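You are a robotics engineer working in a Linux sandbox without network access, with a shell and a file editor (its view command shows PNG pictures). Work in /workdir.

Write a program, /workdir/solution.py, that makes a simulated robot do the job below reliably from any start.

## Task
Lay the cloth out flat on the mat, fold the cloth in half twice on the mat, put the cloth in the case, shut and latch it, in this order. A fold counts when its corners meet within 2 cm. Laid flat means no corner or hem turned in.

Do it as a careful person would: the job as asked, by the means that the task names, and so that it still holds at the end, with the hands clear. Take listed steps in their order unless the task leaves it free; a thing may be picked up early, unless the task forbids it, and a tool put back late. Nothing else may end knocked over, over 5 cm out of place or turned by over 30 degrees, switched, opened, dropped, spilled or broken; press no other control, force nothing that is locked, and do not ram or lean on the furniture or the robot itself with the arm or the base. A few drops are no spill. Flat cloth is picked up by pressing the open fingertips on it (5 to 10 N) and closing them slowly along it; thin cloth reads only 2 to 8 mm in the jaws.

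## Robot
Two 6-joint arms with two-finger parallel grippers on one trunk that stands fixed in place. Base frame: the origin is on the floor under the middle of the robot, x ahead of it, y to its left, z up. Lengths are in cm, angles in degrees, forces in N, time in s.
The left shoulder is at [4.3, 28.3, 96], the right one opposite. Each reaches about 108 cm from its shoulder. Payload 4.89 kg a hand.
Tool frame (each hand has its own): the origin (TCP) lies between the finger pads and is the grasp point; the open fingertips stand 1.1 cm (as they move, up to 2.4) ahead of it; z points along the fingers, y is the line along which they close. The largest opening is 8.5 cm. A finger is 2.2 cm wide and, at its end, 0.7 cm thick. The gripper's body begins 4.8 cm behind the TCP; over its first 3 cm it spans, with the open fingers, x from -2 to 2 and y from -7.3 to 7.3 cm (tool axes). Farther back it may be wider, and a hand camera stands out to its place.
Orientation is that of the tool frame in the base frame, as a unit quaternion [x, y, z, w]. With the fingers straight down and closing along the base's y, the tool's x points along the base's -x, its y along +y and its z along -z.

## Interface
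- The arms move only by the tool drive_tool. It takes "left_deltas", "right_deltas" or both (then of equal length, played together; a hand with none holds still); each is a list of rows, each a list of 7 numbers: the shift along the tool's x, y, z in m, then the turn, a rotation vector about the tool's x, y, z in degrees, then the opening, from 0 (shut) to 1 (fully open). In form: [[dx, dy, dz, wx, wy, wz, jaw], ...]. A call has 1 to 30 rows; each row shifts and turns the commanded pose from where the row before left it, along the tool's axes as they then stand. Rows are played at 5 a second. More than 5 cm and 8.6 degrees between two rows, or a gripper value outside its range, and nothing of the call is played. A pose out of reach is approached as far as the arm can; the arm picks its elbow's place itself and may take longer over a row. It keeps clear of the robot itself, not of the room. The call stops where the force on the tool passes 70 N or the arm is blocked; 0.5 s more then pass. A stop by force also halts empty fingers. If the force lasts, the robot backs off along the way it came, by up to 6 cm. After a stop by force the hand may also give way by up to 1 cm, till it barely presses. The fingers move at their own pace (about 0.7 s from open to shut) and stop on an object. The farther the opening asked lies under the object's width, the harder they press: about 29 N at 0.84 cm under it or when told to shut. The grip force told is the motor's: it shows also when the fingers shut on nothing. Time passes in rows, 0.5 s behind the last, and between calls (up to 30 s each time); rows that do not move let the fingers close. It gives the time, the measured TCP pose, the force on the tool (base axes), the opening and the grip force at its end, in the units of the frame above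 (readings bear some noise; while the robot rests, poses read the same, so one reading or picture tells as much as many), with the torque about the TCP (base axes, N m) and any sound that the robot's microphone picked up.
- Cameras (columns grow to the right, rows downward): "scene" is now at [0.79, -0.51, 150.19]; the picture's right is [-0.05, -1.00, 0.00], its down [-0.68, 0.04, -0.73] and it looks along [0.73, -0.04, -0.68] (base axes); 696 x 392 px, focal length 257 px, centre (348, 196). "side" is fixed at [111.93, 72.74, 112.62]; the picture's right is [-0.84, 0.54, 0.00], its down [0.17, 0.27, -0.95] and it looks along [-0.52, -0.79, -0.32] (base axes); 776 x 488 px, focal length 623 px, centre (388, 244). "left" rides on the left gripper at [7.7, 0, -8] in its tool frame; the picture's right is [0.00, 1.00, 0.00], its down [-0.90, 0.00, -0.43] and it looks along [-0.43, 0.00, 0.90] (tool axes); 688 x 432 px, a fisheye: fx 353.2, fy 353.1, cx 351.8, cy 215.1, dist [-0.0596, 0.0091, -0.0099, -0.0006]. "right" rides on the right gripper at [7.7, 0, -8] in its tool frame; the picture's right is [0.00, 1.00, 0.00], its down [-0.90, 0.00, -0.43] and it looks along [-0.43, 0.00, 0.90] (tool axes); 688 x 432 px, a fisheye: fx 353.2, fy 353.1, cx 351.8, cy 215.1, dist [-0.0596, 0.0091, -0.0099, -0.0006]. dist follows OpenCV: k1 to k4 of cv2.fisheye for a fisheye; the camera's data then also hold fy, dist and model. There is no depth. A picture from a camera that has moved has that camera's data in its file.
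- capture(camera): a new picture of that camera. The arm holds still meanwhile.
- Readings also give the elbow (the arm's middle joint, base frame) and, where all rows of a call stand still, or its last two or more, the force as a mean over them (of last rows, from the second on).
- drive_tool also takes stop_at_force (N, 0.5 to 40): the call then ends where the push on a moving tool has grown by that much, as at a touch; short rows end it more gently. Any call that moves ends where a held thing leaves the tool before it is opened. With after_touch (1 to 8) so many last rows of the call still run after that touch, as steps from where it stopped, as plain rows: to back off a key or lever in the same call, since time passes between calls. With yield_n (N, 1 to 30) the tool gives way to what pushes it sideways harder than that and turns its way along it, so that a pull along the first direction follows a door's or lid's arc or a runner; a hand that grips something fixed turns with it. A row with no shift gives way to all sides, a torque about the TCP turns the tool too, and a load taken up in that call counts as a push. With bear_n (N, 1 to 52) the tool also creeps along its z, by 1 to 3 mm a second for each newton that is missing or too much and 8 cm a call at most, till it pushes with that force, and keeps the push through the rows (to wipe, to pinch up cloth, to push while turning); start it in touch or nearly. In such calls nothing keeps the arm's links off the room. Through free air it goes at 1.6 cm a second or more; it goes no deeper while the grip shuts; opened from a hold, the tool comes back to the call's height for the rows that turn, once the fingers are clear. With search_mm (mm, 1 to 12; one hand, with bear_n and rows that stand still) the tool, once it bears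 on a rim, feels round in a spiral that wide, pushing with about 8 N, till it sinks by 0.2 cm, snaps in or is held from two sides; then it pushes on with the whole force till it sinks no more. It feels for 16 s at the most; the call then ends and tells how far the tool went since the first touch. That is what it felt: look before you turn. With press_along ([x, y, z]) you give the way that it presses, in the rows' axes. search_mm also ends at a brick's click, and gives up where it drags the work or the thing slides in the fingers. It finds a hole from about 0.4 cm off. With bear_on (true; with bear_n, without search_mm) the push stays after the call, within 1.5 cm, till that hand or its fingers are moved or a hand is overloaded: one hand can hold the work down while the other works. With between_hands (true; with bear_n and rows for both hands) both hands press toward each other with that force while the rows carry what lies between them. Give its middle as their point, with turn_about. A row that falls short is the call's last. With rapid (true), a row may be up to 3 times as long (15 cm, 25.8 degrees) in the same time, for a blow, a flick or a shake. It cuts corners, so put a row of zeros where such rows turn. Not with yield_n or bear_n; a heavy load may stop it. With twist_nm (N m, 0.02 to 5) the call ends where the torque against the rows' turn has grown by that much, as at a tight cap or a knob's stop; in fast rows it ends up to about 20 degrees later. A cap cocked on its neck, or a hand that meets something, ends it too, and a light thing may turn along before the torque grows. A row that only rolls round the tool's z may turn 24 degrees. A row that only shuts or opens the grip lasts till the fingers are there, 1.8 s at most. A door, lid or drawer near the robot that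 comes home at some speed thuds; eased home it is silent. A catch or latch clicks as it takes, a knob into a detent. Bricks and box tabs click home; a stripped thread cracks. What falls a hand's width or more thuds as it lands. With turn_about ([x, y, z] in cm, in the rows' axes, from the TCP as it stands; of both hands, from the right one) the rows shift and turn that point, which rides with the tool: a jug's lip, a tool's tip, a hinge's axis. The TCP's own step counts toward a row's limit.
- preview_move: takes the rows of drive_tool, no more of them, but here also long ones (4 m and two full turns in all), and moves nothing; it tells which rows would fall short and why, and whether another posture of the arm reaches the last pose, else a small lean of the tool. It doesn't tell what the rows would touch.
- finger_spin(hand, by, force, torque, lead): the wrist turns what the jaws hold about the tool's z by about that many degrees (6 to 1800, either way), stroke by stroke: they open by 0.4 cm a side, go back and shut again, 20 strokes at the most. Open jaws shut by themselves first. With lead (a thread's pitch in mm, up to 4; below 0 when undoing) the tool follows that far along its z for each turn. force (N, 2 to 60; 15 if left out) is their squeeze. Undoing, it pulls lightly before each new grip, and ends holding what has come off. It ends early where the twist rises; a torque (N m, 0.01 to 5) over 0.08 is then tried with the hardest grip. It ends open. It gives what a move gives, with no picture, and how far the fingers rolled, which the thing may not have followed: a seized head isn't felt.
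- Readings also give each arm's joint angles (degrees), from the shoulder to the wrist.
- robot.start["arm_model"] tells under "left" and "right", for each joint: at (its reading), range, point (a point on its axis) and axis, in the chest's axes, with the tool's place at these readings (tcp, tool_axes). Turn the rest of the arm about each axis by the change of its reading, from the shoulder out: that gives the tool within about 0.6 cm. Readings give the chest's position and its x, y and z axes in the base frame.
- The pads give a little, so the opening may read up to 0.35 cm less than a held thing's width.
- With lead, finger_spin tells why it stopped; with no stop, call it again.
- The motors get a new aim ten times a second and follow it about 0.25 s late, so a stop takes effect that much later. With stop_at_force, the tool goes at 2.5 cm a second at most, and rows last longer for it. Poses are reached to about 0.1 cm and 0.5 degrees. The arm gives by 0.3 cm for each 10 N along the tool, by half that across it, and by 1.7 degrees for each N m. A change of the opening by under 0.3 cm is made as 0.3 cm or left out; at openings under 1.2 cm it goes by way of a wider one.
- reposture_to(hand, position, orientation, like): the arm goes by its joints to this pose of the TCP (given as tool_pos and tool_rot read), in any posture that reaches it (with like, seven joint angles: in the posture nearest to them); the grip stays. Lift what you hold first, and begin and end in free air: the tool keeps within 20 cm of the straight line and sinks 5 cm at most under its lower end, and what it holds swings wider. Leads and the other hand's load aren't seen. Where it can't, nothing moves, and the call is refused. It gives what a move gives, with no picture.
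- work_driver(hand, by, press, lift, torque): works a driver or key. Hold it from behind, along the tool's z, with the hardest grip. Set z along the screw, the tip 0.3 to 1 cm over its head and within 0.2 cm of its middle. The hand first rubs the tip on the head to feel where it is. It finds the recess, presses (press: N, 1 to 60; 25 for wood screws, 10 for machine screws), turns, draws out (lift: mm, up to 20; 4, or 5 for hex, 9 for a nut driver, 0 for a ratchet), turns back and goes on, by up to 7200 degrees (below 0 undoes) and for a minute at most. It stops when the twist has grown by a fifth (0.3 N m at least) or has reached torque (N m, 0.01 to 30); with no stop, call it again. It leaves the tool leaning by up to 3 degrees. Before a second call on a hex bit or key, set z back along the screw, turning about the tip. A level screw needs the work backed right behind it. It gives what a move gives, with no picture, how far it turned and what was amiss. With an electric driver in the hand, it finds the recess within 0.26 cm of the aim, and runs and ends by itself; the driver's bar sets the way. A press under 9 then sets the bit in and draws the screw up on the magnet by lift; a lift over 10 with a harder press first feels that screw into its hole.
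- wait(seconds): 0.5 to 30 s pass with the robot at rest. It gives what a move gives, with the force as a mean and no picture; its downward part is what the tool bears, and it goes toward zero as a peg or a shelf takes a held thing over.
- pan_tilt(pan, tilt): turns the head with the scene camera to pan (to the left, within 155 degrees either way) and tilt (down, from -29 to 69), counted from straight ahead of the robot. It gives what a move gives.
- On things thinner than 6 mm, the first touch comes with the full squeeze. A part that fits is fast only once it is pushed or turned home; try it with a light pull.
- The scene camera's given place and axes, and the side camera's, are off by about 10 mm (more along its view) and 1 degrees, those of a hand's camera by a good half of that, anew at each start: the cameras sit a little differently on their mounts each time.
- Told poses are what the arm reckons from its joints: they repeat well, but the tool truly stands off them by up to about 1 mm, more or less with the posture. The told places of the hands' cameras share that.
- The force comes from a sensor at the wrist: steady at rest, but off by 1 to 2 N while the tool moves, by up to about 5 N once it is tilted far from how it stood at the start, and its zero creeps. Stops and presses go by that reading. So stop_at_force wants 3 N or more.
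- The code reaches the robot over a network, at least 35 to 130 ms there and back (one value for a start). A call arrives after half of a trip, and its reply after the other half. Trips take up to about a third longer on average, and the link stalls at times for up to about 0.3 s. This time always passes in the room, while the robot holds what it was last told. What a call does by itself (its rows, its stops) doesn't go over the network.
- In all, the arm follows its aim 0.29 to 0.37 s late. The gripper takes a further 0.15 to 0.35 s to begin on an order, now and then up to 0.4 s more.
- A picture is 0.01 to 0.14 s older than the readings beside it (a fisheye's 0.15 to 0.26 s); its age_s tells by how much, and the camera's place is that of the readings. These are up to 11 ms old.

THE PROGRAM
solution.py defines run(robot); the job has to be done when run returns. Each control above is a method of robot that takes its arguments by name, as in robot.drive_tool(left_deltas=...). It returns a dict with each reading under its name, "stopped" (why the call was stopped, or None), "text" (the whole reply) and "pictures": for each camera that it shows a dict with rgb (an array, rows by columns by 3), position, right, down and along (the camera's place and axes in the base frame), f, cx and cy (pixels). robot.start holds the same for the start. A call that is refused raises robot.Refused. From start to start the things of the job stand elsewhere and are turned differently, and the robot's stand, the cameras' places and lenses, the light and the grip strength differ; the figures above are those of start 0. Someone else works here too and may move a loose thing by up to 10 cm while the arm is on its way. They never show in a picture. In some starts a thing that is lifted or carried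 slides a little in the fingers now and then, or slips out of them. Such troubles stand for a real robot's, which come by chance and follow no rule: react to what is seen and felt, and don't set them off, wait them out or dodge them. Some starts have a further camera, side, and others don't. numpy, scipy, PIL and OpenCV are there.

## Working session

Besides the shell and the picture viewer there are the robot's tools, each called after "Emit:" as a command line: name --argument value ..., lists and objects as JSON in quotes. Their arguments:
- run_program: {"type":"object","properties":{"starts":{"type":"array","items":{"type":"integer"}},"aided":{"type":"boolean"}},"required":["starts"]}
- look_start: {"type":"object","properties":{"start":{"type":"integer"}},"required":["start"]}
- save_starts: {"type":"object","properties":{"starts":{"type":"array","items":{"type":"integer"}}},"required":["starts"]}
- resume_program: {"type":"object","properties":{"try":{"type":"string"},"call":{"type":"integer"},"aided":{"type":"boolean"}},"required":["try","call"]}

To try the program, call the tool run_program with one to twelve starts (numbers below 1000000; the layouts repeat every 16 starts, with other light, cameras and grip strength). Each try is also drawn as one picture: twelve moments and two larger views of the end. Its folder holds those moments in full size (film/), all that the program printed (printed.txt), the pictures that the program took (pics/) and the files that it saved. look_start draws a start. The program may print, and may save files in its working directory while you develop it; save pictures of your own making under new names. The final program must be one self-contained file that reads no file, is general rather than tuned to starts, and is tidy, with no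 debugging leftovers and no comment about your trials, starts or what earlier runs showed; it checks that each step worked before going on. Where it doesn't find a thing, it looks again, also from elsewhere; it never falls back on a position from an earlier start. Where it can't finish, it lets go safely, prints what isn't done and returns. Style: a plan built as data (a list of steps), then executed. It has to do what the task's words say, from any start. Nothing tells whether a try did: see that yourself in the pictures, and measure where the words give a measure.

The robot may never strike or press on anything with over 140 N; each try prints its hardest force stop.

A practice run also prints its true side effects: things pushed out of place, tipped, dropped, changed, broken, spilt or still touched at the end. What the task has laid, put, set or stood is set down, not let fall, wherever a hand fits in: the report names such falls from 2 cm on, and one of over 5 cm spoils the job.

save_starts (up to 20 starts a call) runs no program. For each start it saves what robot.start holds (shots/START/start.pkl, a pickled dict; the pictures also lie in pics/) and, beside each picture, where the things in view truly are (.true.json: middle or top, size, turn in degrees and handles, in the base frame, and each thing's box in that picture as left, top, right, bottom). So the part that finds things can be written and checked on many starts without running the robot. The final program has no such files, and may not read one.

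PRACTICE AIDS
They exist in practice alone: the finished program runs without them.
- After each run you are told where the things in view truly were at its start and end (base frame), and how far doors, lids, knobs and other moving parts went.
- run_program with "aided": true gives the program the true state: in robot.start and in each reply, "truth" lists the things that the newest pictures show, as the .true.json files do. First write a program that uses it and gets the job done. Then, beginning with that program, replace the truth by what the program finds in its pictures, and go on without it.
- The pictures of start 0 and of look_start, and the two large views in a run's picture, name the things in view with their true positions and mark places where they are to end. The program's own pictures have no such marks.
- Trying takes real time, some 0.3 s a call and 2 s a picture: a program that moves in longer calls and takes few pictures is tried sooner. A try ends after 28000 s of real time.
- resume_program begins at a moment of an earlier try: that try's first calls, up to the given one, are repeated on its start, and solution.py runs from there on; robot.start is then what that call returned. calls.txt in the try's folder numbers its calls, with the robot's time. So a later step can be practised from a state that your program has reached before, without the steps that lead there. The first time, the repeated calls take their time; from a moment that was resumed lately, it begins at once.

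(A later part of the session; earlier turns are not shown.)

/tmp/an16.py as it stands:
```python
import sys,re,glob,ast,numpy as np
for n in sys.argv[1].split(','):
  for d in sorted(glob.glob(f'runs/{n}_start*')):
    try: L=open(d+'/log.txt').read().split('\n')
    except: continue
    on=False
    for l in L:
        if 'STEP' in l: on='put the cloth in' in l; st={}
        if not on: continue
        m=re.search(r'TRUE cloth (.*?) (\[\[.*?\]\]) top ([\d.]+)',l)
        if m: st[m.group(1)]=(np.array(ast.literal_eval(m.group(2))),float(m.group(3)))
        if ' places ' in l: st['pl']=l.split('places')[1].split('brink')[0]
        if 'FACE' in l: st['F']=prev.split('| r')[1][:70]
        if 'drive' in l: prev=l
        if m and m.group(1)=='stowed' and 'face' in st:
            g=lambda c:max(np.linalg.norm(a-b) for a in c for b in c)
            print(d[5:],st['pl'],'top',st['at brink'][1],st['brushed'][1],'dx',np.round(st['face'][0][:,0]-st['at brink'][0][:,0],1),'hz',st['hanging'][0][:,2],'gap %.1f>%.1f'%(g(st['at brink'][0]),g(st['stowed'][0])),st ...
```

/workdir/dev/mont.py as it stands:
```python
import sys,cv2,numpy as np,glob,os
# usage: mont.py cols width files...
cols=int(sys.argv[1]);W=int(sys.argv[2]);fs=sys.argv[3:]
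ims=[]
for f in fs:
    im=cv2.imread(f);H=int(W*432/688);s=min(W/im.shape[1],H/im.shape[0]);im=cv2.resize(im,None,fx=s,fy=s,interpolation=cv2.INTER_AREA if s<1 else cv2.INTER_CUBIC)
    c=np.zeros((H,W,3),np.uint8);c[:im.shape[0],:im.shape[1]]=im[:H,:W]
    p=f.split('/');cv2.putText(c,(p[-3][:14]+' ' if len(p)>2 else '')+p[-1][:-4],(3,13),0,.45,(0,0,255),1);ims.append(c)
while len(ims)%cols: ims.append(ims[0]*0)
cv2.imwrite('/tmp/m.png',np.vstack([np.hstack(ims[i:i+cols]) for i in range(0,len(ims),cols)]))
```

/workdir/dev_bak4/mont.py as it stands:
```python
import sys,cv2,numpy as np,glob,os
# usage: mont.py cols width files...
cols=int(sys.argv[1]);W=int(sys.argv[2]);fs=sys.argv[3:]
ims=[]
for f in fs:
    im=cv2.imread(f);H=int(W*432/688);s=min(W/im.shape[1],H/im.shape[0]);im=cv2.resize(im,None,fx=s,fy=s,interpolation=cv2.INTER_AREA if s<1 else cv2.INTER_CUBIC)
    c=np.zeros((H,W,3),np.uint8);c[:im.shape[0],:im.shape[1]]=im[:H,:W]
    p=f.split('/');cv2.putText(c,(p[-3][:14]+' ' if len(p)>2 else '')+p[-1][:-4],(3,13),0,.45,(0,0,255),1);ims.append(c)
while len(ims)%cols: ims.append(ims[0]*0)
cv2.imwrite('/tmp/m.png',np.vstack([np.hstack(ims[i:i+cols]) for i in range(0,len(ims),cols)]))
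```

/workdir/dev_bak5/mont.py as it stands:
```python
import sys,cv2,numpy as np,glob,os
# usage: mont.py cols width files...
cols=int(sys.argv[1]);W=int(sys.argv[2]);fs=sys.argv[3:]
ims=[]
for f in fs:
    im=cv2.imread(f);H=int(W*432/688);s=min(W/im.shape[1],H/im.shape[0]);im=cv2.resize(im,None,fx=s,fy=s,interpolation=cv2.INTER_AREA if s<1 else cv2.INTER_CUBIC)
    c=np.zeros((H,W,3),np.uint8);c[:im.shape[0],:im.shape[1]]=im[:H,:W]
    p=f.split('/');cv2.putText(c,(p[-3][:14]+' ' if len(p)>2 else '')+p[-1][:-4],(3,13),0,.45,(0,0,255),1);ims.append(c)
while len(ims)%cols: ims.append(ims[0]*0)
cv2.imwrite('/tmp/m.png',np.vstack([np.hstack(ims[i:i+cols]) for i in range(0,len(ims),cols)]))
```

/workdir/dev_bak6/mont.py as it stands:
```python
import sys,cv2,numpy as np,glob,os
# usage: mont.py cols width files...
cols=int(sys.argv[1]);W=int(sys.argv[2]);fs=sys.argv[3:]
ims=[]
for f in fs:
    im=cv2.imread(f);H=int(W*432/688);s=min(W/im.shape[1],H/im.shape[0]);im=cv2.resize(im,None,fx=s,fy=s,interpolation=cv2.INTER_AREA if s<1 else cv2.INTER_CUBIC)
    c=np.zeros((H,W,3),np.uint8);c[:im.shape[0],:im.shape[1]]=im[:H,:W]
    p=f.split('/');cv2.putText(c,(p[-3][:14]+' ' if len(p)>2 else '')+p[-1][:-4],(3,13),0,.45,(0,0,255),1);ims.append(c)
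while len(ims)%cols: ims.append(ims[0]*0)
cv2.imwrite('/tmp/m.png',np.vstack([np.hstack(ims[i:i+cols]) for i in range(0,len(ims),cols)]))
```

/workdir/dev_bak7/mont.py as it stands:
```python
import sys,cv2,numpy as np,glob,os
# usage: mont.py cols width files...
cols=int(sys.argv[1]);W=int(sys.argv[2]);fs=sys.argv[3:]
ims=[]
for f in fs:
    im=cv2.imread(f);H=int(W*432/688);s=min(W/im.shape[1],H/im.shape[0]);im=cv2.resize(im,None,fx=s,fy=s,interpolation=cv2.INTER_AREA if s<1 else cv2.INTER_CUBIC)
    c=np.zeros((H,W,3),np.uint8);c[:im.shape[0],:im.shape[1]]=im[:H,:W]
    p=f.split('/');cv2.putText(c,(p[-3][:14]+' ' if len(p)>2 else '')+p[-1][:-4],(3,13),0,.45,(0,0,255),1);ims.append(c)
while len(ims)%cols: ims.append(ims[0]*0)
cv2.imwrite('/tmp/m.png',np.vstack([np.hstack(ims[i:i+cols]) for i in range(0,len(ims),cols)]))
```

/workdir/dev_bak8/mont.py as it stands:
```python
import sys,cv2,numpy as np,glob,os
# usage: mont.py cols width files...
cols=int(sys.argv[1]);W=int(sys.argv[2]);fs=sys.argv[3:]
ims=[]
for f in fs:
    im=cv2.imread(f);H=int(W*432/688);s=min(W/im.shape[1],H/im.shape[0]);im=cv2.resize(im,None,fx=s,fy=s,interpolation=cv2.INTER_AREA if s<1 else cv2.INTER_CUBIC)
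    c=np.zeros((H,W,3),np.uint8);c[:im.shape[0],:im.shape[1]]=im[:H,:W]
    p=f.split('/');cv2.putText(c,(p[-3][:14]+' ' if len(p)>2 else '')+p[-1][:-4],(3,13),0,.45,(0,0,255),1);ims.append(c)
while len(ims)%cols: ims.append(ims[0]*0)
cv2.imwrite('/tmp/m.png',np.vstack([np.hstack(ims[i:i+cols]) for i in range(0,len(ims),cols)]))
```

```bash
cd /workdir; python3 /tmp/an5.py 102 | cut -c1-420; python3 /tmp/an16.py 102 | cut -c1-220; python3 /tmp/an11.py 102 | cut -c1-200
```

```text
80 
   @123 lay the cloth out flat: <0.30> f? | l3/45:.2 <0.41> L32.1 r1/45:.24 S33.6 <0.43> l2/45:.2 S19.3 <0.84> f? | FACE[0.15, 0.2] S24.4 <1.00> f? 
   @330 fold the cloth once: l2/45:.2(14) 
   @387 fold the cloth again: FACE[0.2, 0.24] <0.28> 
   @436 put the cloth in the case: r0/45:.2(18) FACE[0.32] 
   @524 lay the cloth out flat: <0.27> f? | r1/45:.2(9) <0.28> f? | l2/45:.32 l2/0:.0* l2/-45:.24 <0.43> L27.1 r0/45:.2 S27.4 <0.39> l1/45:.2 S21.5 <0.86> f? | FACE[0.15, 0.15] S25.4 <1.00> f? 
   @816 fold the cloth once: l1/45:.2(13) 
   @873 fold the cloth again: FACE[0.2, 0.24] <0.27> 
   @922 put the cloth in the case: r1/45:.24(17) FACE[0.32] !!the cloth does not lie in the case!! 
   @1020 lay the cloth out flat: <0.25> f? | r3/45:.24(8) <0.22> f? | l2/45:.15
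81 
   @124 lay the cloth out flat: <0.25> f? | l2/45:.19 <0.27> L22.7 l0/45:.16 <0.38> L28.5 r3/45:.19 S31.0 <0.46> l0/45:.45 l0/0:.26 S19.8 <0.38> f? | l3/45:.26 <0.42> L23.3 l1/45:.19 <0.56> L26.0 r3/45:.26 S29.3 <0.41> l2/45:.19 S19.7 <0.82> f? | FACE[0.19, 0.16] S24.9 <1.00> f? | <1.00> f? 
   @574 fold the cloth once: l1/45:.19(14) 
   @632 fold the cloth again: FACE[0.19, 0.26] <0.27> !!the corners do not meet on the mat!! 
   @690 lay the cloth out flat: f? | l1/45:.19(10) <0.43> L29.8 r0/45:.26 S27.0 <0.32> l2/45:.0* l2/0:.19 S18.7 <0.24> f? | l3/45:.26(6) <0.31> L24.3 r0/45:.16(5) S22.8 <0.43> l0/45:.19 S16.1 <0.70> f? | FACE[0.16, 0.16] S23.9 <0.98> f? | <0.99> f? | FACE[0.16, 0.16] S24.7 <1.00> f? |
82 
   @132 lay the cloth out flat: <0.25> f? | l2/45:.32 l2/0:.22 <0.32> L27.9 r0/45:.11* r0/0:.14 r0/-45:.22 S29.4 <0.48> l1/45:.22 S17.9 <0.76> f? | FACE[0.14, 0.14] S24.2 <0.98> f? 
   @417 fold the cloth once: l1/45:.22(14) 
   @473 fold the cloth again: FACE[0.22, 0.22] <0.26> 
   @523 put the cloth in the case: r3/45:.25(17) FACE[0.0] FACE[0.0] !!the fingers did not get hold of the folded cl!! 
   @604 lay the cloth out flat: <0.21> f? | l0/45:.22(12) <0.38> L22.7 l2/45:.0* l2/0:.25(5) <0.22> L13.4 l0/45:.29(8) <0.32> L16.5 !!no corner of the cloth came free!! 
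   @784 lay the cloth out flat: <0.33> f? | l2/45:.14(8) l2/0:.14(7) l2/-45:.22(6) <0.33> L23.8 r0/45:.22 S25.4 <0.40> l3/45:.22 S20.6 <0.66> f? | !!the fingers did not get hold of the hem!! 
   @1065 lay the cloth out flat: <0.70> f? | l3/45:.22
83 
   @127 lay the cloth out flat: <0.32> f? | l2/45:.2 <0.33> L28.6 r0/45:.4 r0/0:.33 r0/-45:.24 S30.0 <0.30> l3/45:.24 S16.0 <0.29> f? | l0/45:.24 <0.30> L24.0 r2/45:.15 S25.2 <0.53> l1/45:.2 S21.0 <0.51> f? | l1/45:.33 l1/0:.33(5) l1/-45:.24(6) <0.32> L20.2 l0/45:.15 <0.37> L31.9 r2/45:.2 S29.6 <0.51> l3/45:.29 l3/0:.15 S18.2 <0.56> f? | FACE[0.15, 0.15] S20.9 <0.96> f? | <0.97> f? | FACE[0.15, 0.2] S23.9 <0.99> f? |
   @866 fold the cloth once: l3/0:.24(14) 
   @924 fold the cloth again: FACE[0.24, 0.24] <0.28> 
   @975 put the cloth in the case: r0/0:.24(17) FACE[0.24] !!the cloth does not lie in the case!! 
   @1075 lay the cloth out flat: <0.30> f? | r1/0:.15(7)
84 
   @125 lay the cloth out flat: <0.25> f? | l2/45:.24 <0.38> L33.4 r0/45:.84 r0/0:.28 S34.7 <0.43> l1/45:.2 S19.0 <0.74> f? | FACE[0.15, 0.15] S24.2 <0.99> f? 
   @382 fold the cloth once: l1/45:.24(14) 
   @440 fold the cloth again: FACE[0.2, 0.24] <0.26> 
   @490 put the cloth in the case: r1/45:.2(17) FACE[0.24] 
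   @584 lay the cloth out flat: <0.27> f? | r1/45:.15(9) <0.29> f? | l2/45:.25 l0/0:.32 l0/-45:.24 <0.31> L23.3 l0/45:.28 <0.31> L18.6 l1/45:.28 <0.30> L24.6 r3/45:.32 r3/0:.36(5) r3/-45:.36(5) S23.2 !!a hand did not get through (stopped in row 6 !! 
   @902 lay the cloth out flat: <0.24> f? | l0/45:.32 l0/0:.2 <0.27> L21.6 l1/45:.2 <0.50> L27.8 r3/45:.24 S29.1 <0.59> l0/45:.32
85 
   @128 lay the cloth out flat: <0.30> f? | l2/45:.19 <0.33> L24.4 r0/45:.19 S34.0 !!the cloth slipped out of the fingers!! 
   @229 lay the cloth out flat: <0.20> f? | l3/45:.35 l1/0:.27 <0.40> L24.4 r3/45:.19 S25.4 <0.50> l2/45:.19 S19.1 <0.82> f? | FACE[0.19, 0.16] S24.0 <0.99> f? 
   @459 fold the cloth once: l2/45:.19(14) 
   @518 fold the cloth again: FACE[0.24, 0.24] <0.27> 
   @568 put the cloth in the case: r2/45:.19(18) FACE[0.57] FACE[1.05] !!the fingers did not get hold of the folded cl!! 
   @650 lay the cloth out flat: <0.22> f? | l3/45:.19 <0.48> L30.6 r1/45:.19 S30.9 <0.46> l0/45:.0* l0/0:.19 S22.0 <0.92> f? | <0.93> f? | FACE[0.16, 0.16] S25.2 <0.98> f? 
   @892 fold the cloth once: l0/0:.24(14) 
   @949 fold the cloth again: FACE[0.24, 0.24] <0.28> 
   @1000 put the cloth in the case: r0/0:.24(16) FACE[0.27] !!the cloth has come unfolded in the case!! 
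   @1101 lay the cloth out flat:
86 
   @126 lay the cloth out flat: <0.36> f? | l2/45:.23(5) <0.34> L22.4 l0/45:.16 <0.37> L27.6 r2/45:.2 S29.7 <0.40> l1/45:.2 S17.9 <0.74> f? | FACE[0.16, 0.16] S24.2 <0.97> f? | <0.97> f? | FACE[0.23, 0.16] S24.7 <0.98> f? 
   @465 fold the cloth once: l0/45:.23(12) 
   @522 fold the cloth again: FACE[0.2, 0.2] <0.28> !!the corners do not meet on the mat!! 
   @581 lay the cloth out flat: f? | l3/45:.16(11) <0.38> L27.0 r0/45:.16 S28.9 <0.63> l3/45:.2 S19.3 <0.74> f? | FACE[0.16, 0.16] S23.9 <0.99> f? | <0.99> f? 
   @814 fold the cloth once: l3/45:.2(14) 
   @874 fold the cloth again: FACE[0.23, 0.23] <0.27> 
   @924 put the cloth in the case: r1/45:.2(16) FACE[0.29] !!the cloth has come unfolded in the case!! 
   @1022 lay the cloth out flat: <0.28> f? | r1/45:.2(9) <0.27> f? | l3/45:.2
87 
   @130 lay the cloth out flat: <0.27> f? | l2/45:.28 <0.30> L16.6 l0/45:.08 l0/0:.32 l0/-45:.2 <0.41> L34.4 r2/45:.2 S34.8 <0.46> l3/45:.24 S20.7 <0.82> f? | FACE[0.16, 0.16] S24.0 <1.00> f? 
   @430 fold the cloth once: l1/45:.2(14) 
   @488 fold the cloth again: FACE[0.2, 0.2] <0.27> 
   @538 put the cloth in the case: r1/45:.2(18) FACE[0.24] !!the cloth has come unfolded in the case!! 
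   @639 lay the cloth out flat: <0.30> f? | r1/45:.16(8) <0.28> f? | l0/45:.2 <0.34> L24.4 r3/45:.2 S25.1 <0.47> l3/45:.2 S21.0 <0.77> f? | FACE[0.16, 0.16] S24.8 <1.00> f? 
   @867 fold the cloth once: l0/45:.2(14) 
   @926 fold the cloth again: FACE[0.28, 0.2] <0.27> !!the corners do not meet on the mat!! 
   @984 lay the cloth out flat: f? | l1/45:.28(9) <0.39> L26.3 r0/45:.4 r0/0:.36 r0/-45:.16 S28.5
88 
   @122 lay the cloth out flat: <0.27> f? | l2/45:.2 <0.40> L29.3 r0/45:.2 S30.1 <0.47> l3/45:.68 l3/0:.2 S19.2 <0.38> f? | l0/45:.2 <0.33> L26.3 r2/45:.2 S27.9 <0.46> l3/45:.6 l3/0:.12* l3/-45:.25(5) S20.0 <0.44> f? | l2/45:.15 <0.43> L32.1 r0/45:.15 S28.9 <0.37> l3/45:.2 S16.4 <0.71> f? | FACE[0.15, 0.2] S24.3 <0.99> f? | FACE[0.15, 0.15] S24.9 <1.00> f? | <1.00> f? 
   @733 fold the cloth once: l3/45:.2(14) !!the cloth is no longer where it was!! 
   @768 lay the cloth out flat: <0.39> f? | l3/45:.2 <0.36> L29.2 r0/45:.0* r0/0:.2 S29.8 <0.36> l1/45:.0* l3/0:.0* l3/-45:.0* l1/45:.0* !!the fingers did not get hold of the cloth!! 
   @987 lay the cloth out flat: <0.19> f? | l0/45:.33 l0/0:.25 <0.37> L21.9 l2/45:.2
89 
   @124 lay the cloth out flat: <0.24> f? | l2/45:.24 <0.31> L20.0 l1/45:.2 <0.46> L22.6 l2/45:.2(8) <0.37> L28.0 r0/45:.6 r0/0:.2 S28.7 <0.47> l1/45:.28 l3/0:.2 S19.3 <0.67> f? | FACE[0.16, 0.2] S24.4 <0.95> f? | FACE[0.16, 0.12] !!a hand did not get through (stopped in row 20!! 
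   @545 lay the cloth out flat: <0.27> f? | l3/45:.32(6) l3/0:.36(5) l3/-45:.16 <0.24> L18.7 l2/45:.28 <0.26> L27.7 r0/45:.2 S29.9 <0.39> l3/45:.28 l3/0:.0* l1/-45:.16 S24.5 <0.69> f? | FACE[0.16, 0.16] S24.6 <1.00> f? | FACE[0.16, 0.16] S24.9 <0.99> f? 
   @961 fold the cloth once: l3/-45:.24(14) 
   @1018 fold the cloth again: FACE[0.24, 0.2] <0.27> 
   @1069 put the cloth in the case: r3/-45:.16(17)
90 
   @125 lay the cloth out flat: <0.25> f? | l2/45:.23 <0.31> L26.5 r1/45:.2 S27.8 <0.40> l3/45:.0* l3/0:.03* l3/-45:.23 S24.5 <0.45> f? | l2/45:.2 <0.42> L27.1 r0/45:.0* r0/0:.29 S29.3 <0.34> l3/45:.23 S18.9 <0.64> f? | FACE[0.17, 0.17] S24.2 <0.99> f? 
   @549 fold the cloth once: l3/45:.2(14) 
   @605 fold the cloth again: FACE[0.2, 0.2] <0.29> !!the corners do not meet on the mat!! 
   @664 lay the cloth out flat: f? | l1/45:.2(9) <0.48> L28.4 r2/45:.2 S27.5 <0.45> l1/45:.2 S19.6 <0.50> f? | l1/45:.29 <0.49> L29.3 r3/45:.2 S30.0 <0.29> <0.30> f? | l0/45:.23 <0.21> L14.7 l3/45:.41 l1/0:.17 <0.32> L21.8 l3/45:.32 l3/0:.17 <0.56> L31.0 r1/45:.2 S31.5
92 
   @126 lay the cloth out flat: <0.34> f? | l3/45:.25 <0.39> L28.0 r0/45:.2 S30.3 <0.46> l0/45:.2 S17.0 <0.47> f? | l3/45:.2 <0.31> L31.5 r1/45:.2 S33.3 <0.45> l0/45:.12* l0/0:.2 S20.2 <0.77> f? | FACE[0.15, 0.15] S24.4 <1.00> f? | FACE[0.15, 0.15] S24.6 <1.00> f? 
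   @550 fold the cloth once: l2/0:.25(14) 
   @606 fold the cloth again: FACE[0.2, 0.2] <0.26> 
   @655 put the cloth in the case: r2/0:.2(18) FACE[0.25] 
   @744 lay the cloth out flat: <0.27> f? | r1/0:.15(9) <0.30> f? | l0/45:.2(8) <0.36> L20.2 l2/45:.25 <0.33> L26.5 r0/45:.28 S25.0 <0.43> l1/45:.25 S22.2 !!the cloth slipped out of the fingers!! 
   @975 lay the cloth out flat: <0.26> f? | l2/45:.2 <0.43> L28.6 r1/45:.2 S29.4 <0.40> l2/45:.0*
parity 0 turn 0 17 miss 1 thick 4
parity 0 turn 45 70 miss 8 thick 13
parity 1 turn 0 10 miss 4 thick 0
parity 1 turn 45 56 miss 4 thick 7
102_start80  [16.36] [16.17] [4.01]  top 75.9 76.9 dx [-0.6 -0.6 -0.3 -0.6] hz [80.9 80.5 80.6 81.2] gap 1.3>1.4  [57.6 16.  74.7 90.4 65.1  0.8] w0.32 F[-4.3  1.6 -1. ]  
102_start80  [17.51] [17.42] [4.8]  top 75.5 77.6 dx [-0.3 -0.1  0.  -0.5] hz [80.5 74.1 74.3 80.8] gap 0.8>17.0  [57.6 17.3 74.7 90.3 65.3  0.1] w0.32 F[-5.4  1.8 -1.9]  
102_start83  [16.13] [16.03] [4.2]  top 76.4 76.8 dx [-0.1 -0.9 -0.9 -0.3] hz [74.1 81.3 80.8 74.1] gap 1.1>16.1  [57.5 16.1 74.7 90.1 64.9  0.3] w0.24 F[ 1.  -3.8  5.4]  
102_start84  [16.3] [16.69] [3.6]  top 76.1 76.5 dx [-0.5 -0.6 -0.7 -0.7] hz [80.6 80.6 81.  80.4] gap 0.9>1.9  [57.7 16.7 74.6 89.6 65.1 -0.3] w0.24 F[ 3.   2.5 -0.4]  
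102_start85  [12.84] [13.24] [1.7]  top 77.5 77.9 dx [ 0.  -1.  -0.9 -0.2] hz [77.4 79.9 79.4 78. ] gap 2.8>4.1  [62.6 13.2 74.7 90.1 65.   0.1] w0.27 F[2.6 1.6 2.3]  
102_start86  [16.77] [17.07] [3.6]  top 76.3 76.6 dx [ 0.1 -0.1  0.   0. ] hz [80.  80.4 79.3 78. ] gap 2.2>3.5  [57.7 17.1 74.7 89.7 65.   0.2] w0.29 F[ 1.7 -0.5  0.7]  
102_start87  [32.21] [32.81] [3.3]  top 75.3 77.0 dx [-0.2 -0.1 -0.1 -0.1] hz [79.4 78.2 79.3 79.4] gap 0.8>7.1  [57.6 12.8 74.9 90.2 65.   0.5] w0.24 F[2.6 1.8 5.9]  
102_start92  [11.83] [12.34] [4.2]  top 75.5 76.5 dx [-0.6 -0.6 -0.4 -0.5] hz [80.2 80.3 80.  80.2] gap 0.8>1.0  [57.5 22.4 74.7 90.  65.1  0.1] w0.25 F[2.9 6.1 2.5]  
102/80 oh [2.7 2.3] [0.2, 0.24] est 1.77 oh2 [4.01] est2 1.35
      released H [-0.1  0.5] F [ 0.2  0.1]
      laid     H [-0.3  0.6] F [-0.3  0.0] H-F [-0.7  0.6] max 1.3
      towed    H [-0.4  0.4] F [-0.2  0.2] H-F [-0.6  0.6] max 1.3
      stowed   H [-0.5  0.5] F [-0.8  0.8] H-F [-0.4  0.2] max 1.4
102/80 oh [2.6  2.31] [0.2, 0.24] est 1.31 oh2 [4.8] est2 None
      released H [ 0.1  0.4] F [ 0.6 -0.2]
      laid     H [-0.1  0.4] F [-0.8 -0.2] H-F [-0.0  0.4] max 0.8
      towed    H [-0.1  0.1] F [-0.4  0.2] H-F [-0.6 -0.2] max 0.8
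      stowed   H [ 0.9 -0.7] F [-5.1  1.5] H-F [  8.0 -11.5] max 17.0
102/81 oh [2.7 2.7] [0.19, 0.26] est 2.31 oh2 None est2 None
      released H [ 0.3  0.0] F [ 0.5  0.2]
      laid     H [ 0.5 -0.1] F [-0.8  1.5] H-F [-0.9  0.5] max 2.3
102/82 oh [2.5  1.81] [0.22, 0.22] est 1.2 oh2 [5.09] est2 None
      released H [ 0.2  0.3] F [ 0.7  0.5]
      laid     H [ 0.1  0.1] F [-0.5  0.1] H-F [-0.3  0.1] max 0.7
      towed    H [-0.2  0.1] F [-0.2  0.3] H-F [-0.7 -0.3] max 1.0
102/83 oh [3.  3.6] [0.24, 0.24] est 1.84 oh2 [4.2] est2 None
      released H [ 0.4 -0.6] F [-0.5  0.0]
      laid     H [-0.8 -0.7] F [-0.6  0.1] H-F [ 0.8 -0.1] max 1.5
      towed    H [-0.9 -0.7] F [-0.3  0.3] H-F [ 0.3 -0.5] max 1.1
      stowed   H [-0.9 -0.3] F [ 0.0  1.4] H-F [12.9 -7.2] max 16.1
102/84 oh [2.2 2.4] [0.2, 0.24] est 1.39 oh2 [3.6] est2 2.38
      released H [ 1.1  0.3] F [ 1.7  0.4]
      laid     H [ 0.2  0.1] F [-0.8 -0.2] H-F [ 0.2  0.4] max 1.2
      towed    H [ 0.1 -0.1] F [-0.6  0.4] H-F [-0.2  0.0] max 0.9
      stowed   H [ 0.4 -0.2] F [-1.6  1.0] H-F [ 0.5 -0.4] max 1.9
102/85 oh [2.7 2.8] [0.24, 0.24] est 1.29 oh2 [4.6] est2 None
      released H [ 0.1  0.0] F [ 0.6  0.0]
      laid     H [-0.6  0.0] F [-0.4 -0.1] H-F [-0.3  0.7] max 1.1
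      towed    H [-1.2  0.0] F [ 0.0  0.3] H-F [-0.7  0.2] max 1.4
102/85 oh [2.8 2.7] [0.24, 0.24] est 1.9 oh2 [1.7] est2 None
      released H [ 0.3  0.1] F [ 0.5  0.2]
      laid     H [-0.8  0.0] F [-4.1  0.6] H-F [ 1.4 -0.1] max 4.1
      towed    H [-1.0 -0.3] F [-2.6  0.9] H-F [ 0.5 -0.9] max 2.8
      stowed   H [-1.1 -0.2] F [-2.5  0.9] H-F [ 1.4 -2.0] max 4.1
102/86 oh [2.7 3.1] [0.2, 0.2] est 2.01 oh2 None est2 None
      released H [ 0.5  0.1] F [ 0.3  0.1]
      laid     H [-0.7 -0.1] F [-0.8  0.4] H-F [-0.4  0.1] max 1.6
102/86 oh [1.9 2.4] [0.23, 0.23] est 1.38 oh2 [3.6] est2 3.27
      released H [ 2.1  1.1] F [ 0.9  0.1]
      laid     H [ 0.7  1.2] F [-0.4 -0.3] H-F [-0.7 -0.8] max 2.3
      towed    H [ 0.5  0.8] F [-0.3  0.1] H-F [-0.9 -1.1] max 2.2
      stowed   H [ 0.9  0.6] F [-2.4  2.0] H-F [ 1.0 -1.2] max 3.5
102/87 oh [2.7 3. ] [0.2, 0.2] est 1.07 oh2 [3.3] est2 None
      released H [ 0.2  0.8] F [ 0.8  0.2]
      laid     H [-0.2  0.7] F [-0.5 -0.1] H-F [-0.1  0.1] max 0.7
      towed    H [-0.5  0.6] F [-0.4  0.0] H-F [-0.2 -0.2] max 0.8
      stowed   H [-0.3  0.2] F [-6.3  2.4] H-F [ 2.8 -1.3] max 7.1
102/87 oh [2.3 3.6] [0.28, 0.2] est 1.54 oh2 None est2 None
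      released H [-0.3  2.2] F [ 0.1  0.1]
      laid     H [-0.4  2.5] F [-0.1 -0.1] H-F [ 0.1 -1.3] max 2.6
102/89 oh [2.5 2.7] [0.24, 0.2] est 1.6 oh2 None est2 None
      released H [ 1.2  0.5] F [ 1.8 -0.3]
      laid     H [ 0.0  0.7] F [-1.1 -0.2] H-F [ 0.1  0.2] max 1.1
102/90 oh [3.3 4. ] [0.2, 0.2] est 2.09 oh2 None est2 None
      released H [ 2.3  2.2] F [ 0.7  0.0]
      laid     H [ 1.4  2.4] F [-0.2 -0.2] H-F [-1.8 -0.5] max 3.2
102/92 oh [2.8 2.9] [0.2, 0.2] est 1.14 oh2 [4.2] est2 2.02
      released H [-0.1  0.2] F [ 0.3 -0.3]
      laid     H [-0.5  0.0] F [-0.2 -0.3] H-F [-0.2  0.6] max 0.9
      towed    H [-0.5  0.0] F [-0.2  0.1] H-F [-0.3  0.1] max 0.8
      stowed   H [-0.5 -0.1] F [-0.7  0.7] H-F [-0.0 -0.2] max 1.0
```

```bash
cd /workdir; for s in 80 82 83 84 85 86 87 89 92; do echo == $s; grep -B1 -A8 "near brink" runs/102_start$s/log.txt | grep -v "view\|saved" | sed 's/l \[.*| r/r/' | cut -c1-150 | grep -v "w6.00"; done; python3 dev/mont.py 5 390 $(ls runs/102_start*/*crease*.jpg | head -10)
```

```text
== 80
[238 470s] TRUE cloth near brink [[74.0, 3.9, 74.5], [74.4, 4.3, 74.5], [73.8, 3.4, 74.3], [73.6, 3.2, 74.3]] top 77.5 d01,12,23,30,02,13=[0.6 1.1 0.3
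[238 470s] rest 5.6
[239 474s]   drive  r [ 55.4  21.9  74.8 136.   -0.1   0. ] w0.20 F[-0.3 -0.1  0.4]  
[240 477s]   drive  r [ 55.4  21.9  74.8 136.   -0.2   0.2] w6.09 F[-0.  -0.   0.4]  
[241 479s]   drive  r [ 55.4  21.9  83.8 136.   -0.    0.3] w6.09 F[-1.   0.4 -0.7]  
[241 479s] TRUE cloth towed [[66.9, 8.0, 74.5], [67.3, 8.4, 74.5], [66.6, 7.7, 74.3], [66.4, 7.5, 74.3]] top 75.9 d01,12,23,30,02,13=[0.6 1.  0.3 0.7 
[243 483s]   drive  r [52.4 16.2 84.2 90.4 64.7  0.5] w6.09 F[-4.1  1.8 -2.3]  
[244 485s]   drive  r [52.5 16.1 78.2 90.4 65.1  0.5] w4.96 F[-4.7  1.7 -2.4]  
--
[475 962s] TRUE cloth near brink [[74.3, 6.5, 74.5], [74.4, 6.0, 74.3], [74.3, 5.6, 74.3], [74.1, 6.3, 74.5]] top 78.0 d01,12,23,30,02,13=[0.5 0.4 0.8
[475 962s] rest 5.9
[476 966s]   drive  r [ 55.1  23.2  74.8 136.1  -0.3  -0.2] w0.24 F[ 0.2 -0.3  0.4]  
[478 970s] TRUE cloth towed [[67.2, 11.4, 74.5], [67.4, 11.0, 74.3], [67.2, 10.6, 74.3], [67.1, 11.3, 74.5]] top 75.5 d01,12,23,30,02,13=[0.5 0.4 0.7 
[481 977s]   drive  r [52.5 17.4 78.2 90.1 65.   0.2] w5.00 F[-4.2  1.5 -2.7]  
== 82
[269 564s] TRUE cloth near brink [[74.7, 6.8, 74.6], [75.1, 6.1, 74.3], [74.9, 5.8, 74.3], [74.6, 6.5, 74.4]] top 77.6 d01,12,23,30,02,13=[0.9 0.4 0.8
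[269 564s] rest 6.29
[270 568s]   drive  r [ 54.8  22.9  74.8 136.3   0.3   0.1] w0.25 F[-0.4 -0.2  0.5]  
[271 570s]   drive  r [ 54.8  22.9  74.8 136.3   0.3   0.1] w6.01 F[-0.4 -0.3  0.6]  
[272 572s]   drive  r [ 54.8  22.9  83.8 136.3   0.3   0.1] w6.01 F[-0.8  0.5 -0.5]  
[272 572s] TRUE cloth towed [[66.7, 11.7, 74.4], [67.1, 11.0, 74.1], [66.8, 10.8, 74.1], [66.6, 11.5, 74.3]] top 75.6 d01,12,23,30,02,13=[0.9 0.4 0.8 
[274 576s]   drive  r [52.6 17.1 84.1 90.6 65.1  0.6] w6.01 F[-0.3  0.1 -0.6]  
[275 578s]   drive  r [52.5 17.1 78.2 90.5 64.7  0.4] w5.00 F[-0.5  0.  -0.4]  
== 83
[472 1016s] TRUE cloth near brink [[75.4, 5.1, 74.3], [74.5, 4.6, 74.6], [75.3, 3.8, 74.5], [75.1, 4.8, 74.4]] top 78.0 d01,12,23,30,02,13=[1.1 1.1 1.
[472 1016s] rest 6.6
[473 1020s]   drive  r [ 54.5  21.8  74.8 136.1  -0.1   0. ] w0.24 F[ 1.5 -0.2 -0.4]  
[474 1022s]   drive  r [ 54.5  21.8  74.8 136.1  -0.1   0. ] w6.05 F[ 1.3 -0.3 -0.4]  
[475 1024s]   drive  r [ 54.5  21.8  83.8 136.1  -0.1   0. ] w6.05 F[ 1.   0.  -0.8]  
[475 1024s] TRUE cloth towed [[67.8, 10.5, 74.4], [66.8, 10.5, 74.7], [67.5, 9.6, 74.6], [67.5, 10.2, 74.5]] top 76.4 d01,12,23,30,02,13=[1.  1.1 0.6 
[477 1029s]   drive  r [52.5 16.2 84.1 90.  64.9  0.3] w6.05 F[ 0.3 -3.7  4.5]  
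[478 1030s]   drive  r [52.5 16.2 78.2 90.  64.9  0.1] w5.04 F[ 0.2 -3.8  4.6]  
== 84
[266 530s] TRUE cloth near brink [[73.7, 3.9, 75.1], [73.8, 4.3, 74.3], [73.5, 3.6, 74.3], [73.7, 4.1, 74.4]] top 77.9 d01,12,23,30,02,13=[0.9 0.8 0.5
[266 530s] rest 5.4
[267 534s]   drive  r [ 55.9  22.   74.7 135.3   0.    0.1] w0.20 F[ 0.7 -0.2  0.4]  
[268 536s]   drive  r [ 55.9  22.   74.7 135.3   0.    0.1] w6.01 F[0.4 0.  0. ]  
[269 538s]   drive  r [ 55.9  22.   83.7 135.3   0.    0.1] w6.01 F[ 0.9  0.2 -0.4]  
[269 538s] TRUE cloth towed [[67.3, 8.8, 75.1], [67.5, 9.0, 74.3], [67.1, 8.4, 74.3], [67.4, 8.9, 74.4]] top 76.1 d01,12,23,30,02,13=[0.8 0.7 0.6 0.7 
[271 542s]   drive  r [52.7 16.3 84.1 90.  64.8 -0.3] w6.01 F[ 3.   2.8 -1.5]  
[272 544s]   drive  r [52.7 16.4 78.2 89.6 65.2 -0. ] w5.00 F[ 2.4  1.8 -0.8]  
== 85
[290 609s] TRUE cloth near brink [[79.3, 5.0, 74.4], [78.9, 4.9, 74.3], [79.2, 5.0, 74.3], [79.2, 6.2, 74.6]] top 77.6 d01,12,23,30,02,13=[0.4 0.3 1.2
[290 609s] rest 6.0
[291 613s]   drive  r [ 60.   23.2  74.8 136.   -0.5   0.1] w0.19 F[ 0.6 -0.5  0.3]  
[292 616s]   drive  r [ 60.   23.3  74.7 136.   -0.5   0.1] w6.05 F[ 0.5 -0.5  0.4]  
[293 617s]   drive  r [ 60.   23.2  83.8 136.   -0.4   0.3] w6.05 F[ 0.3 -0.3  0.4]  
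[293 617s] TRUE cloth towed [[71.5, 9.6, 74.5], [71.2, 9.5, 74.4], [71.5, 9.5, 74.3], [71.5, 10.8, 74.8]] top 75.8 d01,12,23,30,02,13=[0.3 0.3 1.4 1.2
[295 622s]   drive  r [57.5 17.5 84.1 90.3 64.9  0.2] w5.99 F[2.6 2.3 1.1]  
[296 624s]   drive  r [57.4 17.5 78.2 89.8 65.  -0.3] w5.00 F[2.4 1.  1.7]  
--
[489 1043s] TRUE cloth near brink [[79.3, 5.0, 74.3], [77.8, 3.5, 75.0], [78.2, 2.5, 74.7], [78.5, 2.2, 74.3]] top 78.7 d01,12,23,30,02,13=[2.2 1.1 0.
[489 1043s] rest 3.9
[490 1047s]   drive  r [ 62.3  18.6  74.7 135.7  -0.1  -0.1] w0.24 F[-0.3 -1.2  0.5]  
[491 1049s]   drive  r [ 62.3  18.6  74.7 135.7   0.3   0. ] w6.08 F[-0.2 -1.1 -0.1]  
[492 1051s]   drive  r [ 62.2  18.6  83.7 135.7  -0.1   0.1] w6.08 F[-0.2 -1.2 -0.1]  
[492 1051s] TRUE cloth towed [[74.9, 8.1, 74.3], [73.4, 6.8, 75.1], [73.7, 5.8, 74.7], [74.0, 5.5, 74.3]] top 77.5 d01,12,23,30,02,13=[2.1 1.1 0.6 2.8
[494 1056s]   drive  r [57.5 12.8 84.1 89.8 65.1 -0. ] w6.08 F[2.4 1.9 1. ]  
[495 1057s]   drive  r [57.5 12.8 78.2 89.8 65.1 -0. ] w4.97 F[1.8 1.6 1.4]  
== 86
[465 964s] TRUE cloth near brink [[73.8, 6.1, 76.3], [72.8, 6.4, 74.5], [74.3, 5.2, 74.4], [74.4, 5.6, 74.3]] top 77.6 d01,12,23,30,02,13=[2.1 1.9 0.4
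[465 964s] rest 5.4
[466 967s]   drive  r [ 55.8  22.6  74.7 135.8   0.2   0.2] w0.20 F[ 0.7  0.4 -0.1]  
[467 970s]   drive  r [ 55.8  22.6  74.7 135.8   0.2   0.2] w6.01 F[ 0.7  0.5 -0.1]  
[468 972s]   drive  r [ 55.7  22.6  83.7 135.8   0.2   0.2] w6.01 F[-0.3  0.2 -0.7]  
[468 972s] TRUE cloth towed [[67.5, 10.6, 76.3], [66.7, 11.1, 74.4], [68.1, 9.8, 74.3], [68.2, 10.1, 74.3]] top 76.3 d01,12,23,30,02,13=[2.1 1.9 0.3 2
[470 976s]   drive  r [52.6 16.8 84.1 90.1 64.9 -0. ] w6.01 F[0.6 0.  0. ]  
[471 978s]   drive  r [52.5 16.9 78.2 90.1 64.9 -0. ] w5.01 F[0.2 0.2 1. ]  
== 87
[276 580s] TRUE cloth near brink [[74.4, 0.0, 74.1], [74.3, 0.4, 74.1], [74.5, 0.5, 74.3], [73.9, 0.1, 74.3]] top 77.9 d01,12,23,30,02,13=[0.4 0.3 0.7
[276 580s] rest 5.7
[277 584s]   drive  r [ 55.4  17.9  74.9 136.   -0.1  -0.1] w0.20 F[1.  0.6 1.1]  
[279 588s] TRUE cloth towed [[68.3, 5.3, 74.1], [68.3, 5.7, 74.1], [68.4, 6.0, 74.3], [67.8, 5.5, 74.3]] top 75.3 d01,12,23,30,02,13=[0.4 0.4 0.8 0.6 
[282 594s]   drive  r [52.7 12.3 78.4 89.8 65.1 -0. ] w5.00 F[1.8 2.4 5.4]  
== 89
== 92
[337 689s] TRUE cloth near brink [[74.1, 9.5, 74.6], [74.1, 10.0, 74.6], [74.0, 9.6, 74.3], [73.9, 9.5, 74.4]] top 77.0 d01,12,23,30,02,13=[0.5 0.5 0.
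[337 689s] rest 5.6
[338 693s]   drive  r [ 55.4  27.6  74.7 136.1  -0.4   0. ] w0.15 F[ 0.8 -0.1  0.1]  
[339 695s]   drive  r [ 55.4  27.6  74.7 136.1  -0.4   0. ] w5.95 F[0.9 0.2 0.1]  
[340 697s] TRUE cloth towed [[67.1, 14.0, 74.7], [67.1, 14.5, 74.7], [67.0, 14.0, 74.3], [66.9, 13.8, 74.4]] top 75.5 d01,12,23,30,02,13=[0.5 0.6 0.2 
[342 701s]   drive  r [52.4 21.8 84.1 90.1 65.   0.2] w5.95 F[2.8 6.2 1.7]  
[343 703s]   drive  r [52.4 21.8 78.3 90.  65.1  0.1] w4.95 F[2.7 6.6 1.2]  
```

View /tmp/m.png

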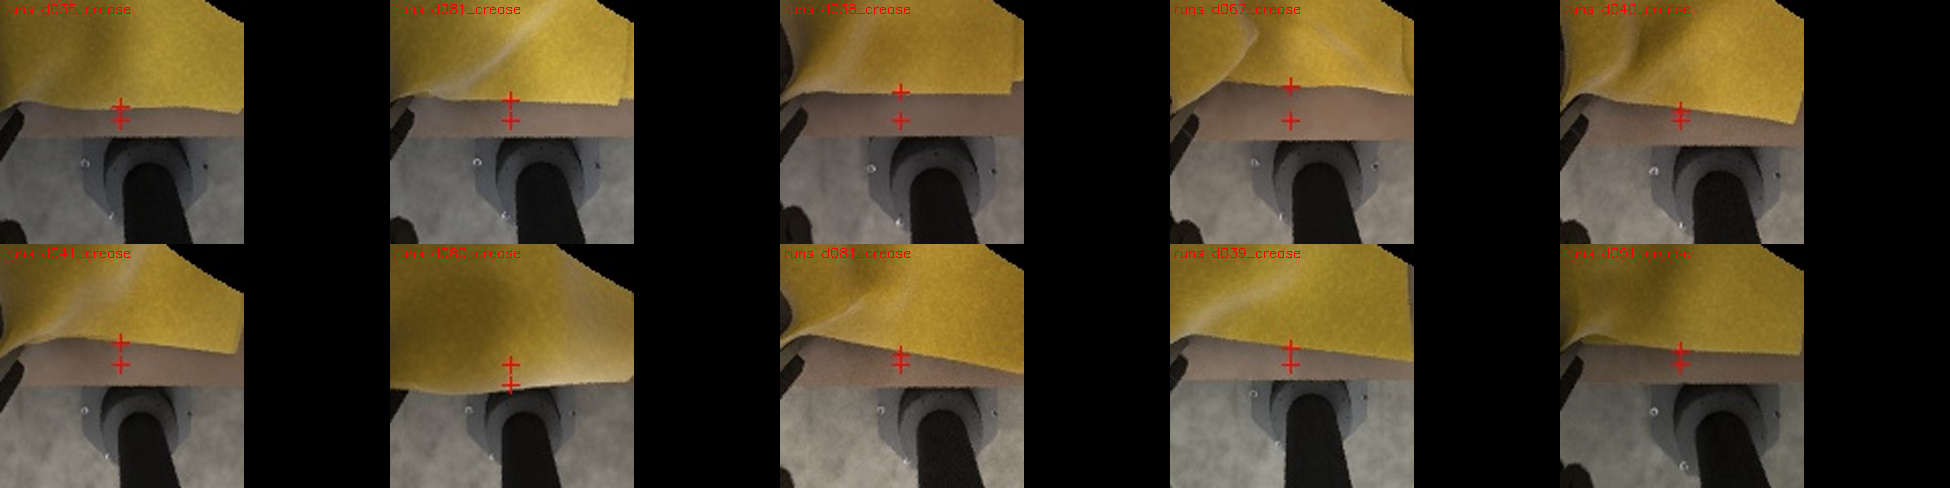

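```bash
cd /workdir; f=""; for s in 87 86 84; do n=$(ls runs/102_start$s/*stowed.jpg | head -1); k=$(basename $n | cut -c2-4); k=$((10#$k)); for j in 5 4 3 2 1 0; do f="$f $(ls runs/102_start$s/d$(printf %03d $((k-j)))_*)"; done; done; python3 dev/mont.py 6 330 $f; grep "TRUE cloth \(hanging\|over the wall\|set down\|stowed\)" runs/102_start{87,86,84}/log.txt | cut -c1-210
```

```text
runs/102_start87/log.txt:[246 516s] TRUE cloth hanging [[61.8, -18.5, 76.6], [63.6, -17.8, 77.3], [62.1, -18.7, 104.1], [62.1, -17.9, 104.2]] top 104.3 d01,12,23,30,02,13=[ 2.1 26.9  0.8 27.6 27.5 26.9] open 0.
runs/102_start87/log.txt:[290 607s] TRUE cloth hanging [[70.2, 6.5, 79.4], [61.4, 11.6, 78.2], [71.7, 8.0, 79.3], [71.6, 7.8, 79.4]] top 93.2 d01,12,23,30,02,13=[10.2 11.   0.2  1.9  2.1 11. ] open 0.10
runs/102_start87/log.txt:[297 620s] TRUE cloth over the wall [[88.0, -57.9, 78.4], [88.6, -63.4, 74.1], [87.2, -58.4, 77.7], [87.5, -58.2, 78.0]] top 85.9 d01,12,23,30,02,13=[7.  6.3 0.5 0.7 1.2 6.6] open 0.20
runs/102_start87/log.txt:[299 623s] TRUE cloth set down [[82.4, -57.8, 75.1], [84.8, -64.1, 77.1], [82.4, -58.3, 74.5], [82.2, -58.0, 74.5]] top 78.9 d01,12,23,30,02,13=[7.  6.8 0.4 0.7 0.8 7.1] open 0.26
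runs/102_start87/log.txt:[308 635s] TRUE cloth stowed [[82.4, -57.8, 75.2], [84.8, -64.1, 77.1], [82.4, -58.3, 74.5], [82.2, -58.0, 74.5]] top 77.1 d01,12,23,30,02,13=[7.  6.8 0.4 0.8 0.9 7.1] open 0.30
runs/102_start87/log.txt:[455 954s] TRUE cloth hanging [[62.0, -18.4, 77.5], [62.4, -15.7, 104.8], [62.3, -18.1, 104.4], [62.1, -17.5, 77.2]] top 104.8 d01,12,23,30,02,13=[27.4  2.4 27.2  1.  26.9 27.7] open 0.
runs/102_start86/log.txt:[270 550s] TRUE cloth hanging [[64.6, -11.0, 77.4], [62.3, -10.7, 104.0], [62.2, -10.7, 104.3], [63.3, -11.0, 77.0]] top 104.3 d01,12,23,30,02,13=[26.7  0.3 27.3  1.4 27.  27. ] open 0.
runs/102_start86/log.txt:[435 902s] TRUE cloth hanging [[62.2, -10.4, 103.9], [61.6, -8.9, 102.2], [62.6, -11.1, 76.7], [62.1, -10.2, 77.0]] top 103.9 d01,12,23,30,02,13=[ 2.3 25.6  1.1 26.9 27.2 25.2] open 0.0
runs/102_start86/log.txt:[479 990s] TRUE cloth hanging [[69.0, 10.1, 80.0], [66.9, 11.4, 80.4], [65.7, 11.0, 79.3], [66.0, 12.4, 78.0]] top 93.2 d01,12,23,30,02,13=[2.5 1.7 1.9 4.3 3.5 2.8] open 0.08
runs/102_start86/log.txt:[485 1002s] TRUE cloth over the wall [[86.5, -37.9, 77.7], [87.3, -38.9, 79.2], [88.1, -37.6, 79.0], [88.5, -39.9, 76.7]] top 85.7 d01,12,23,30,02,13=[2.  1.5 3.3 3.  2.1 2.9] open 0.21
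runs/102_start86/log.txt:[487 1006s] TRUE cloth set down [[82.3, -37.4, 74.5], [81.8, -38.3, 75.5], [82.3, -37.6, 76.1], [84.2, -40.0, 74.5]] top 78.9 d01,12,23,30,02,13=[1.4 1.  3.5 3.2 1.6 3.1] open 0.25
runs/102_start86/log.txt:[496 1018s] TRUE cloth stowed [[82.3, -37.4, 74.5], [81.7, -38.3, 75.5], [82.2, -37.6, 76.1], [84.2, -40.0, 74.5]] top 78.2 d01,12,23,30,02,13=[1.5 1.  3.5 3.2 1.6 3.2] open 0.28
runs/102_start84/log.txt:[236 468s] TRUE cloth hanging [[62.4, -10.6, 104.4], [62.8, -11.6, 77.1], [61.3, -11.9, 76.1], [62.2, -10.6, 103.9]] top 104.4 d01,12,23,30,02,13=[27.3  1.8 27.8  0.5 28.4 26.8] open 0.
runs/102_start84/log.txt:[280 557s] TRUE cloth hanging [[69.4, 9.4, 80.6], [66.9, 9.6, 80.6], [67.5, 8.6, 81.0], [68.1, 9.5, 80.4]] top 94.0 d01,12,23,30,02,13=[2.5 1.2 1.2 1.3 2.1 1.2] open 0.07
runs/102_start84/log.txt:[286 569s] TRUE cloth over the wall [[86.4, -37.2, 78.5], [87.6, -38.4, 79.0], [86.9, -37.2, 79.4], [87.0, -37.9, 79.0]] top 87.0 d01,12,23,30,02,13=[1.8 1.4 0.8 1.  1.  0.8] open 0.19
runs/102_start84/log.txt:[288 572s] TRUE cloth set down [[81.3, -37.4, 74.5], [82.3, -38.9, 74.9], [81.3, -37.4, 74.9], [81.5, -37.9, 74.8]] top 79.5 d01,12,23,30,02,13=[1.8 1.8 0.5 0.6 0.4 1.3] open 0.21
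runs/102_start84/log.txt:[297 584s] TRUE cloth stowed [[81.2, -37.4, 74.5], [82.2, -38.9, 74.9], [81.2, -37.3, 74.9], [81.4, -37.8, 74.8]] top 76.8 d01,12,23,30,02,13=[1.8 1.9 0.5 0.5 0.4 1.4] open 0.27
```

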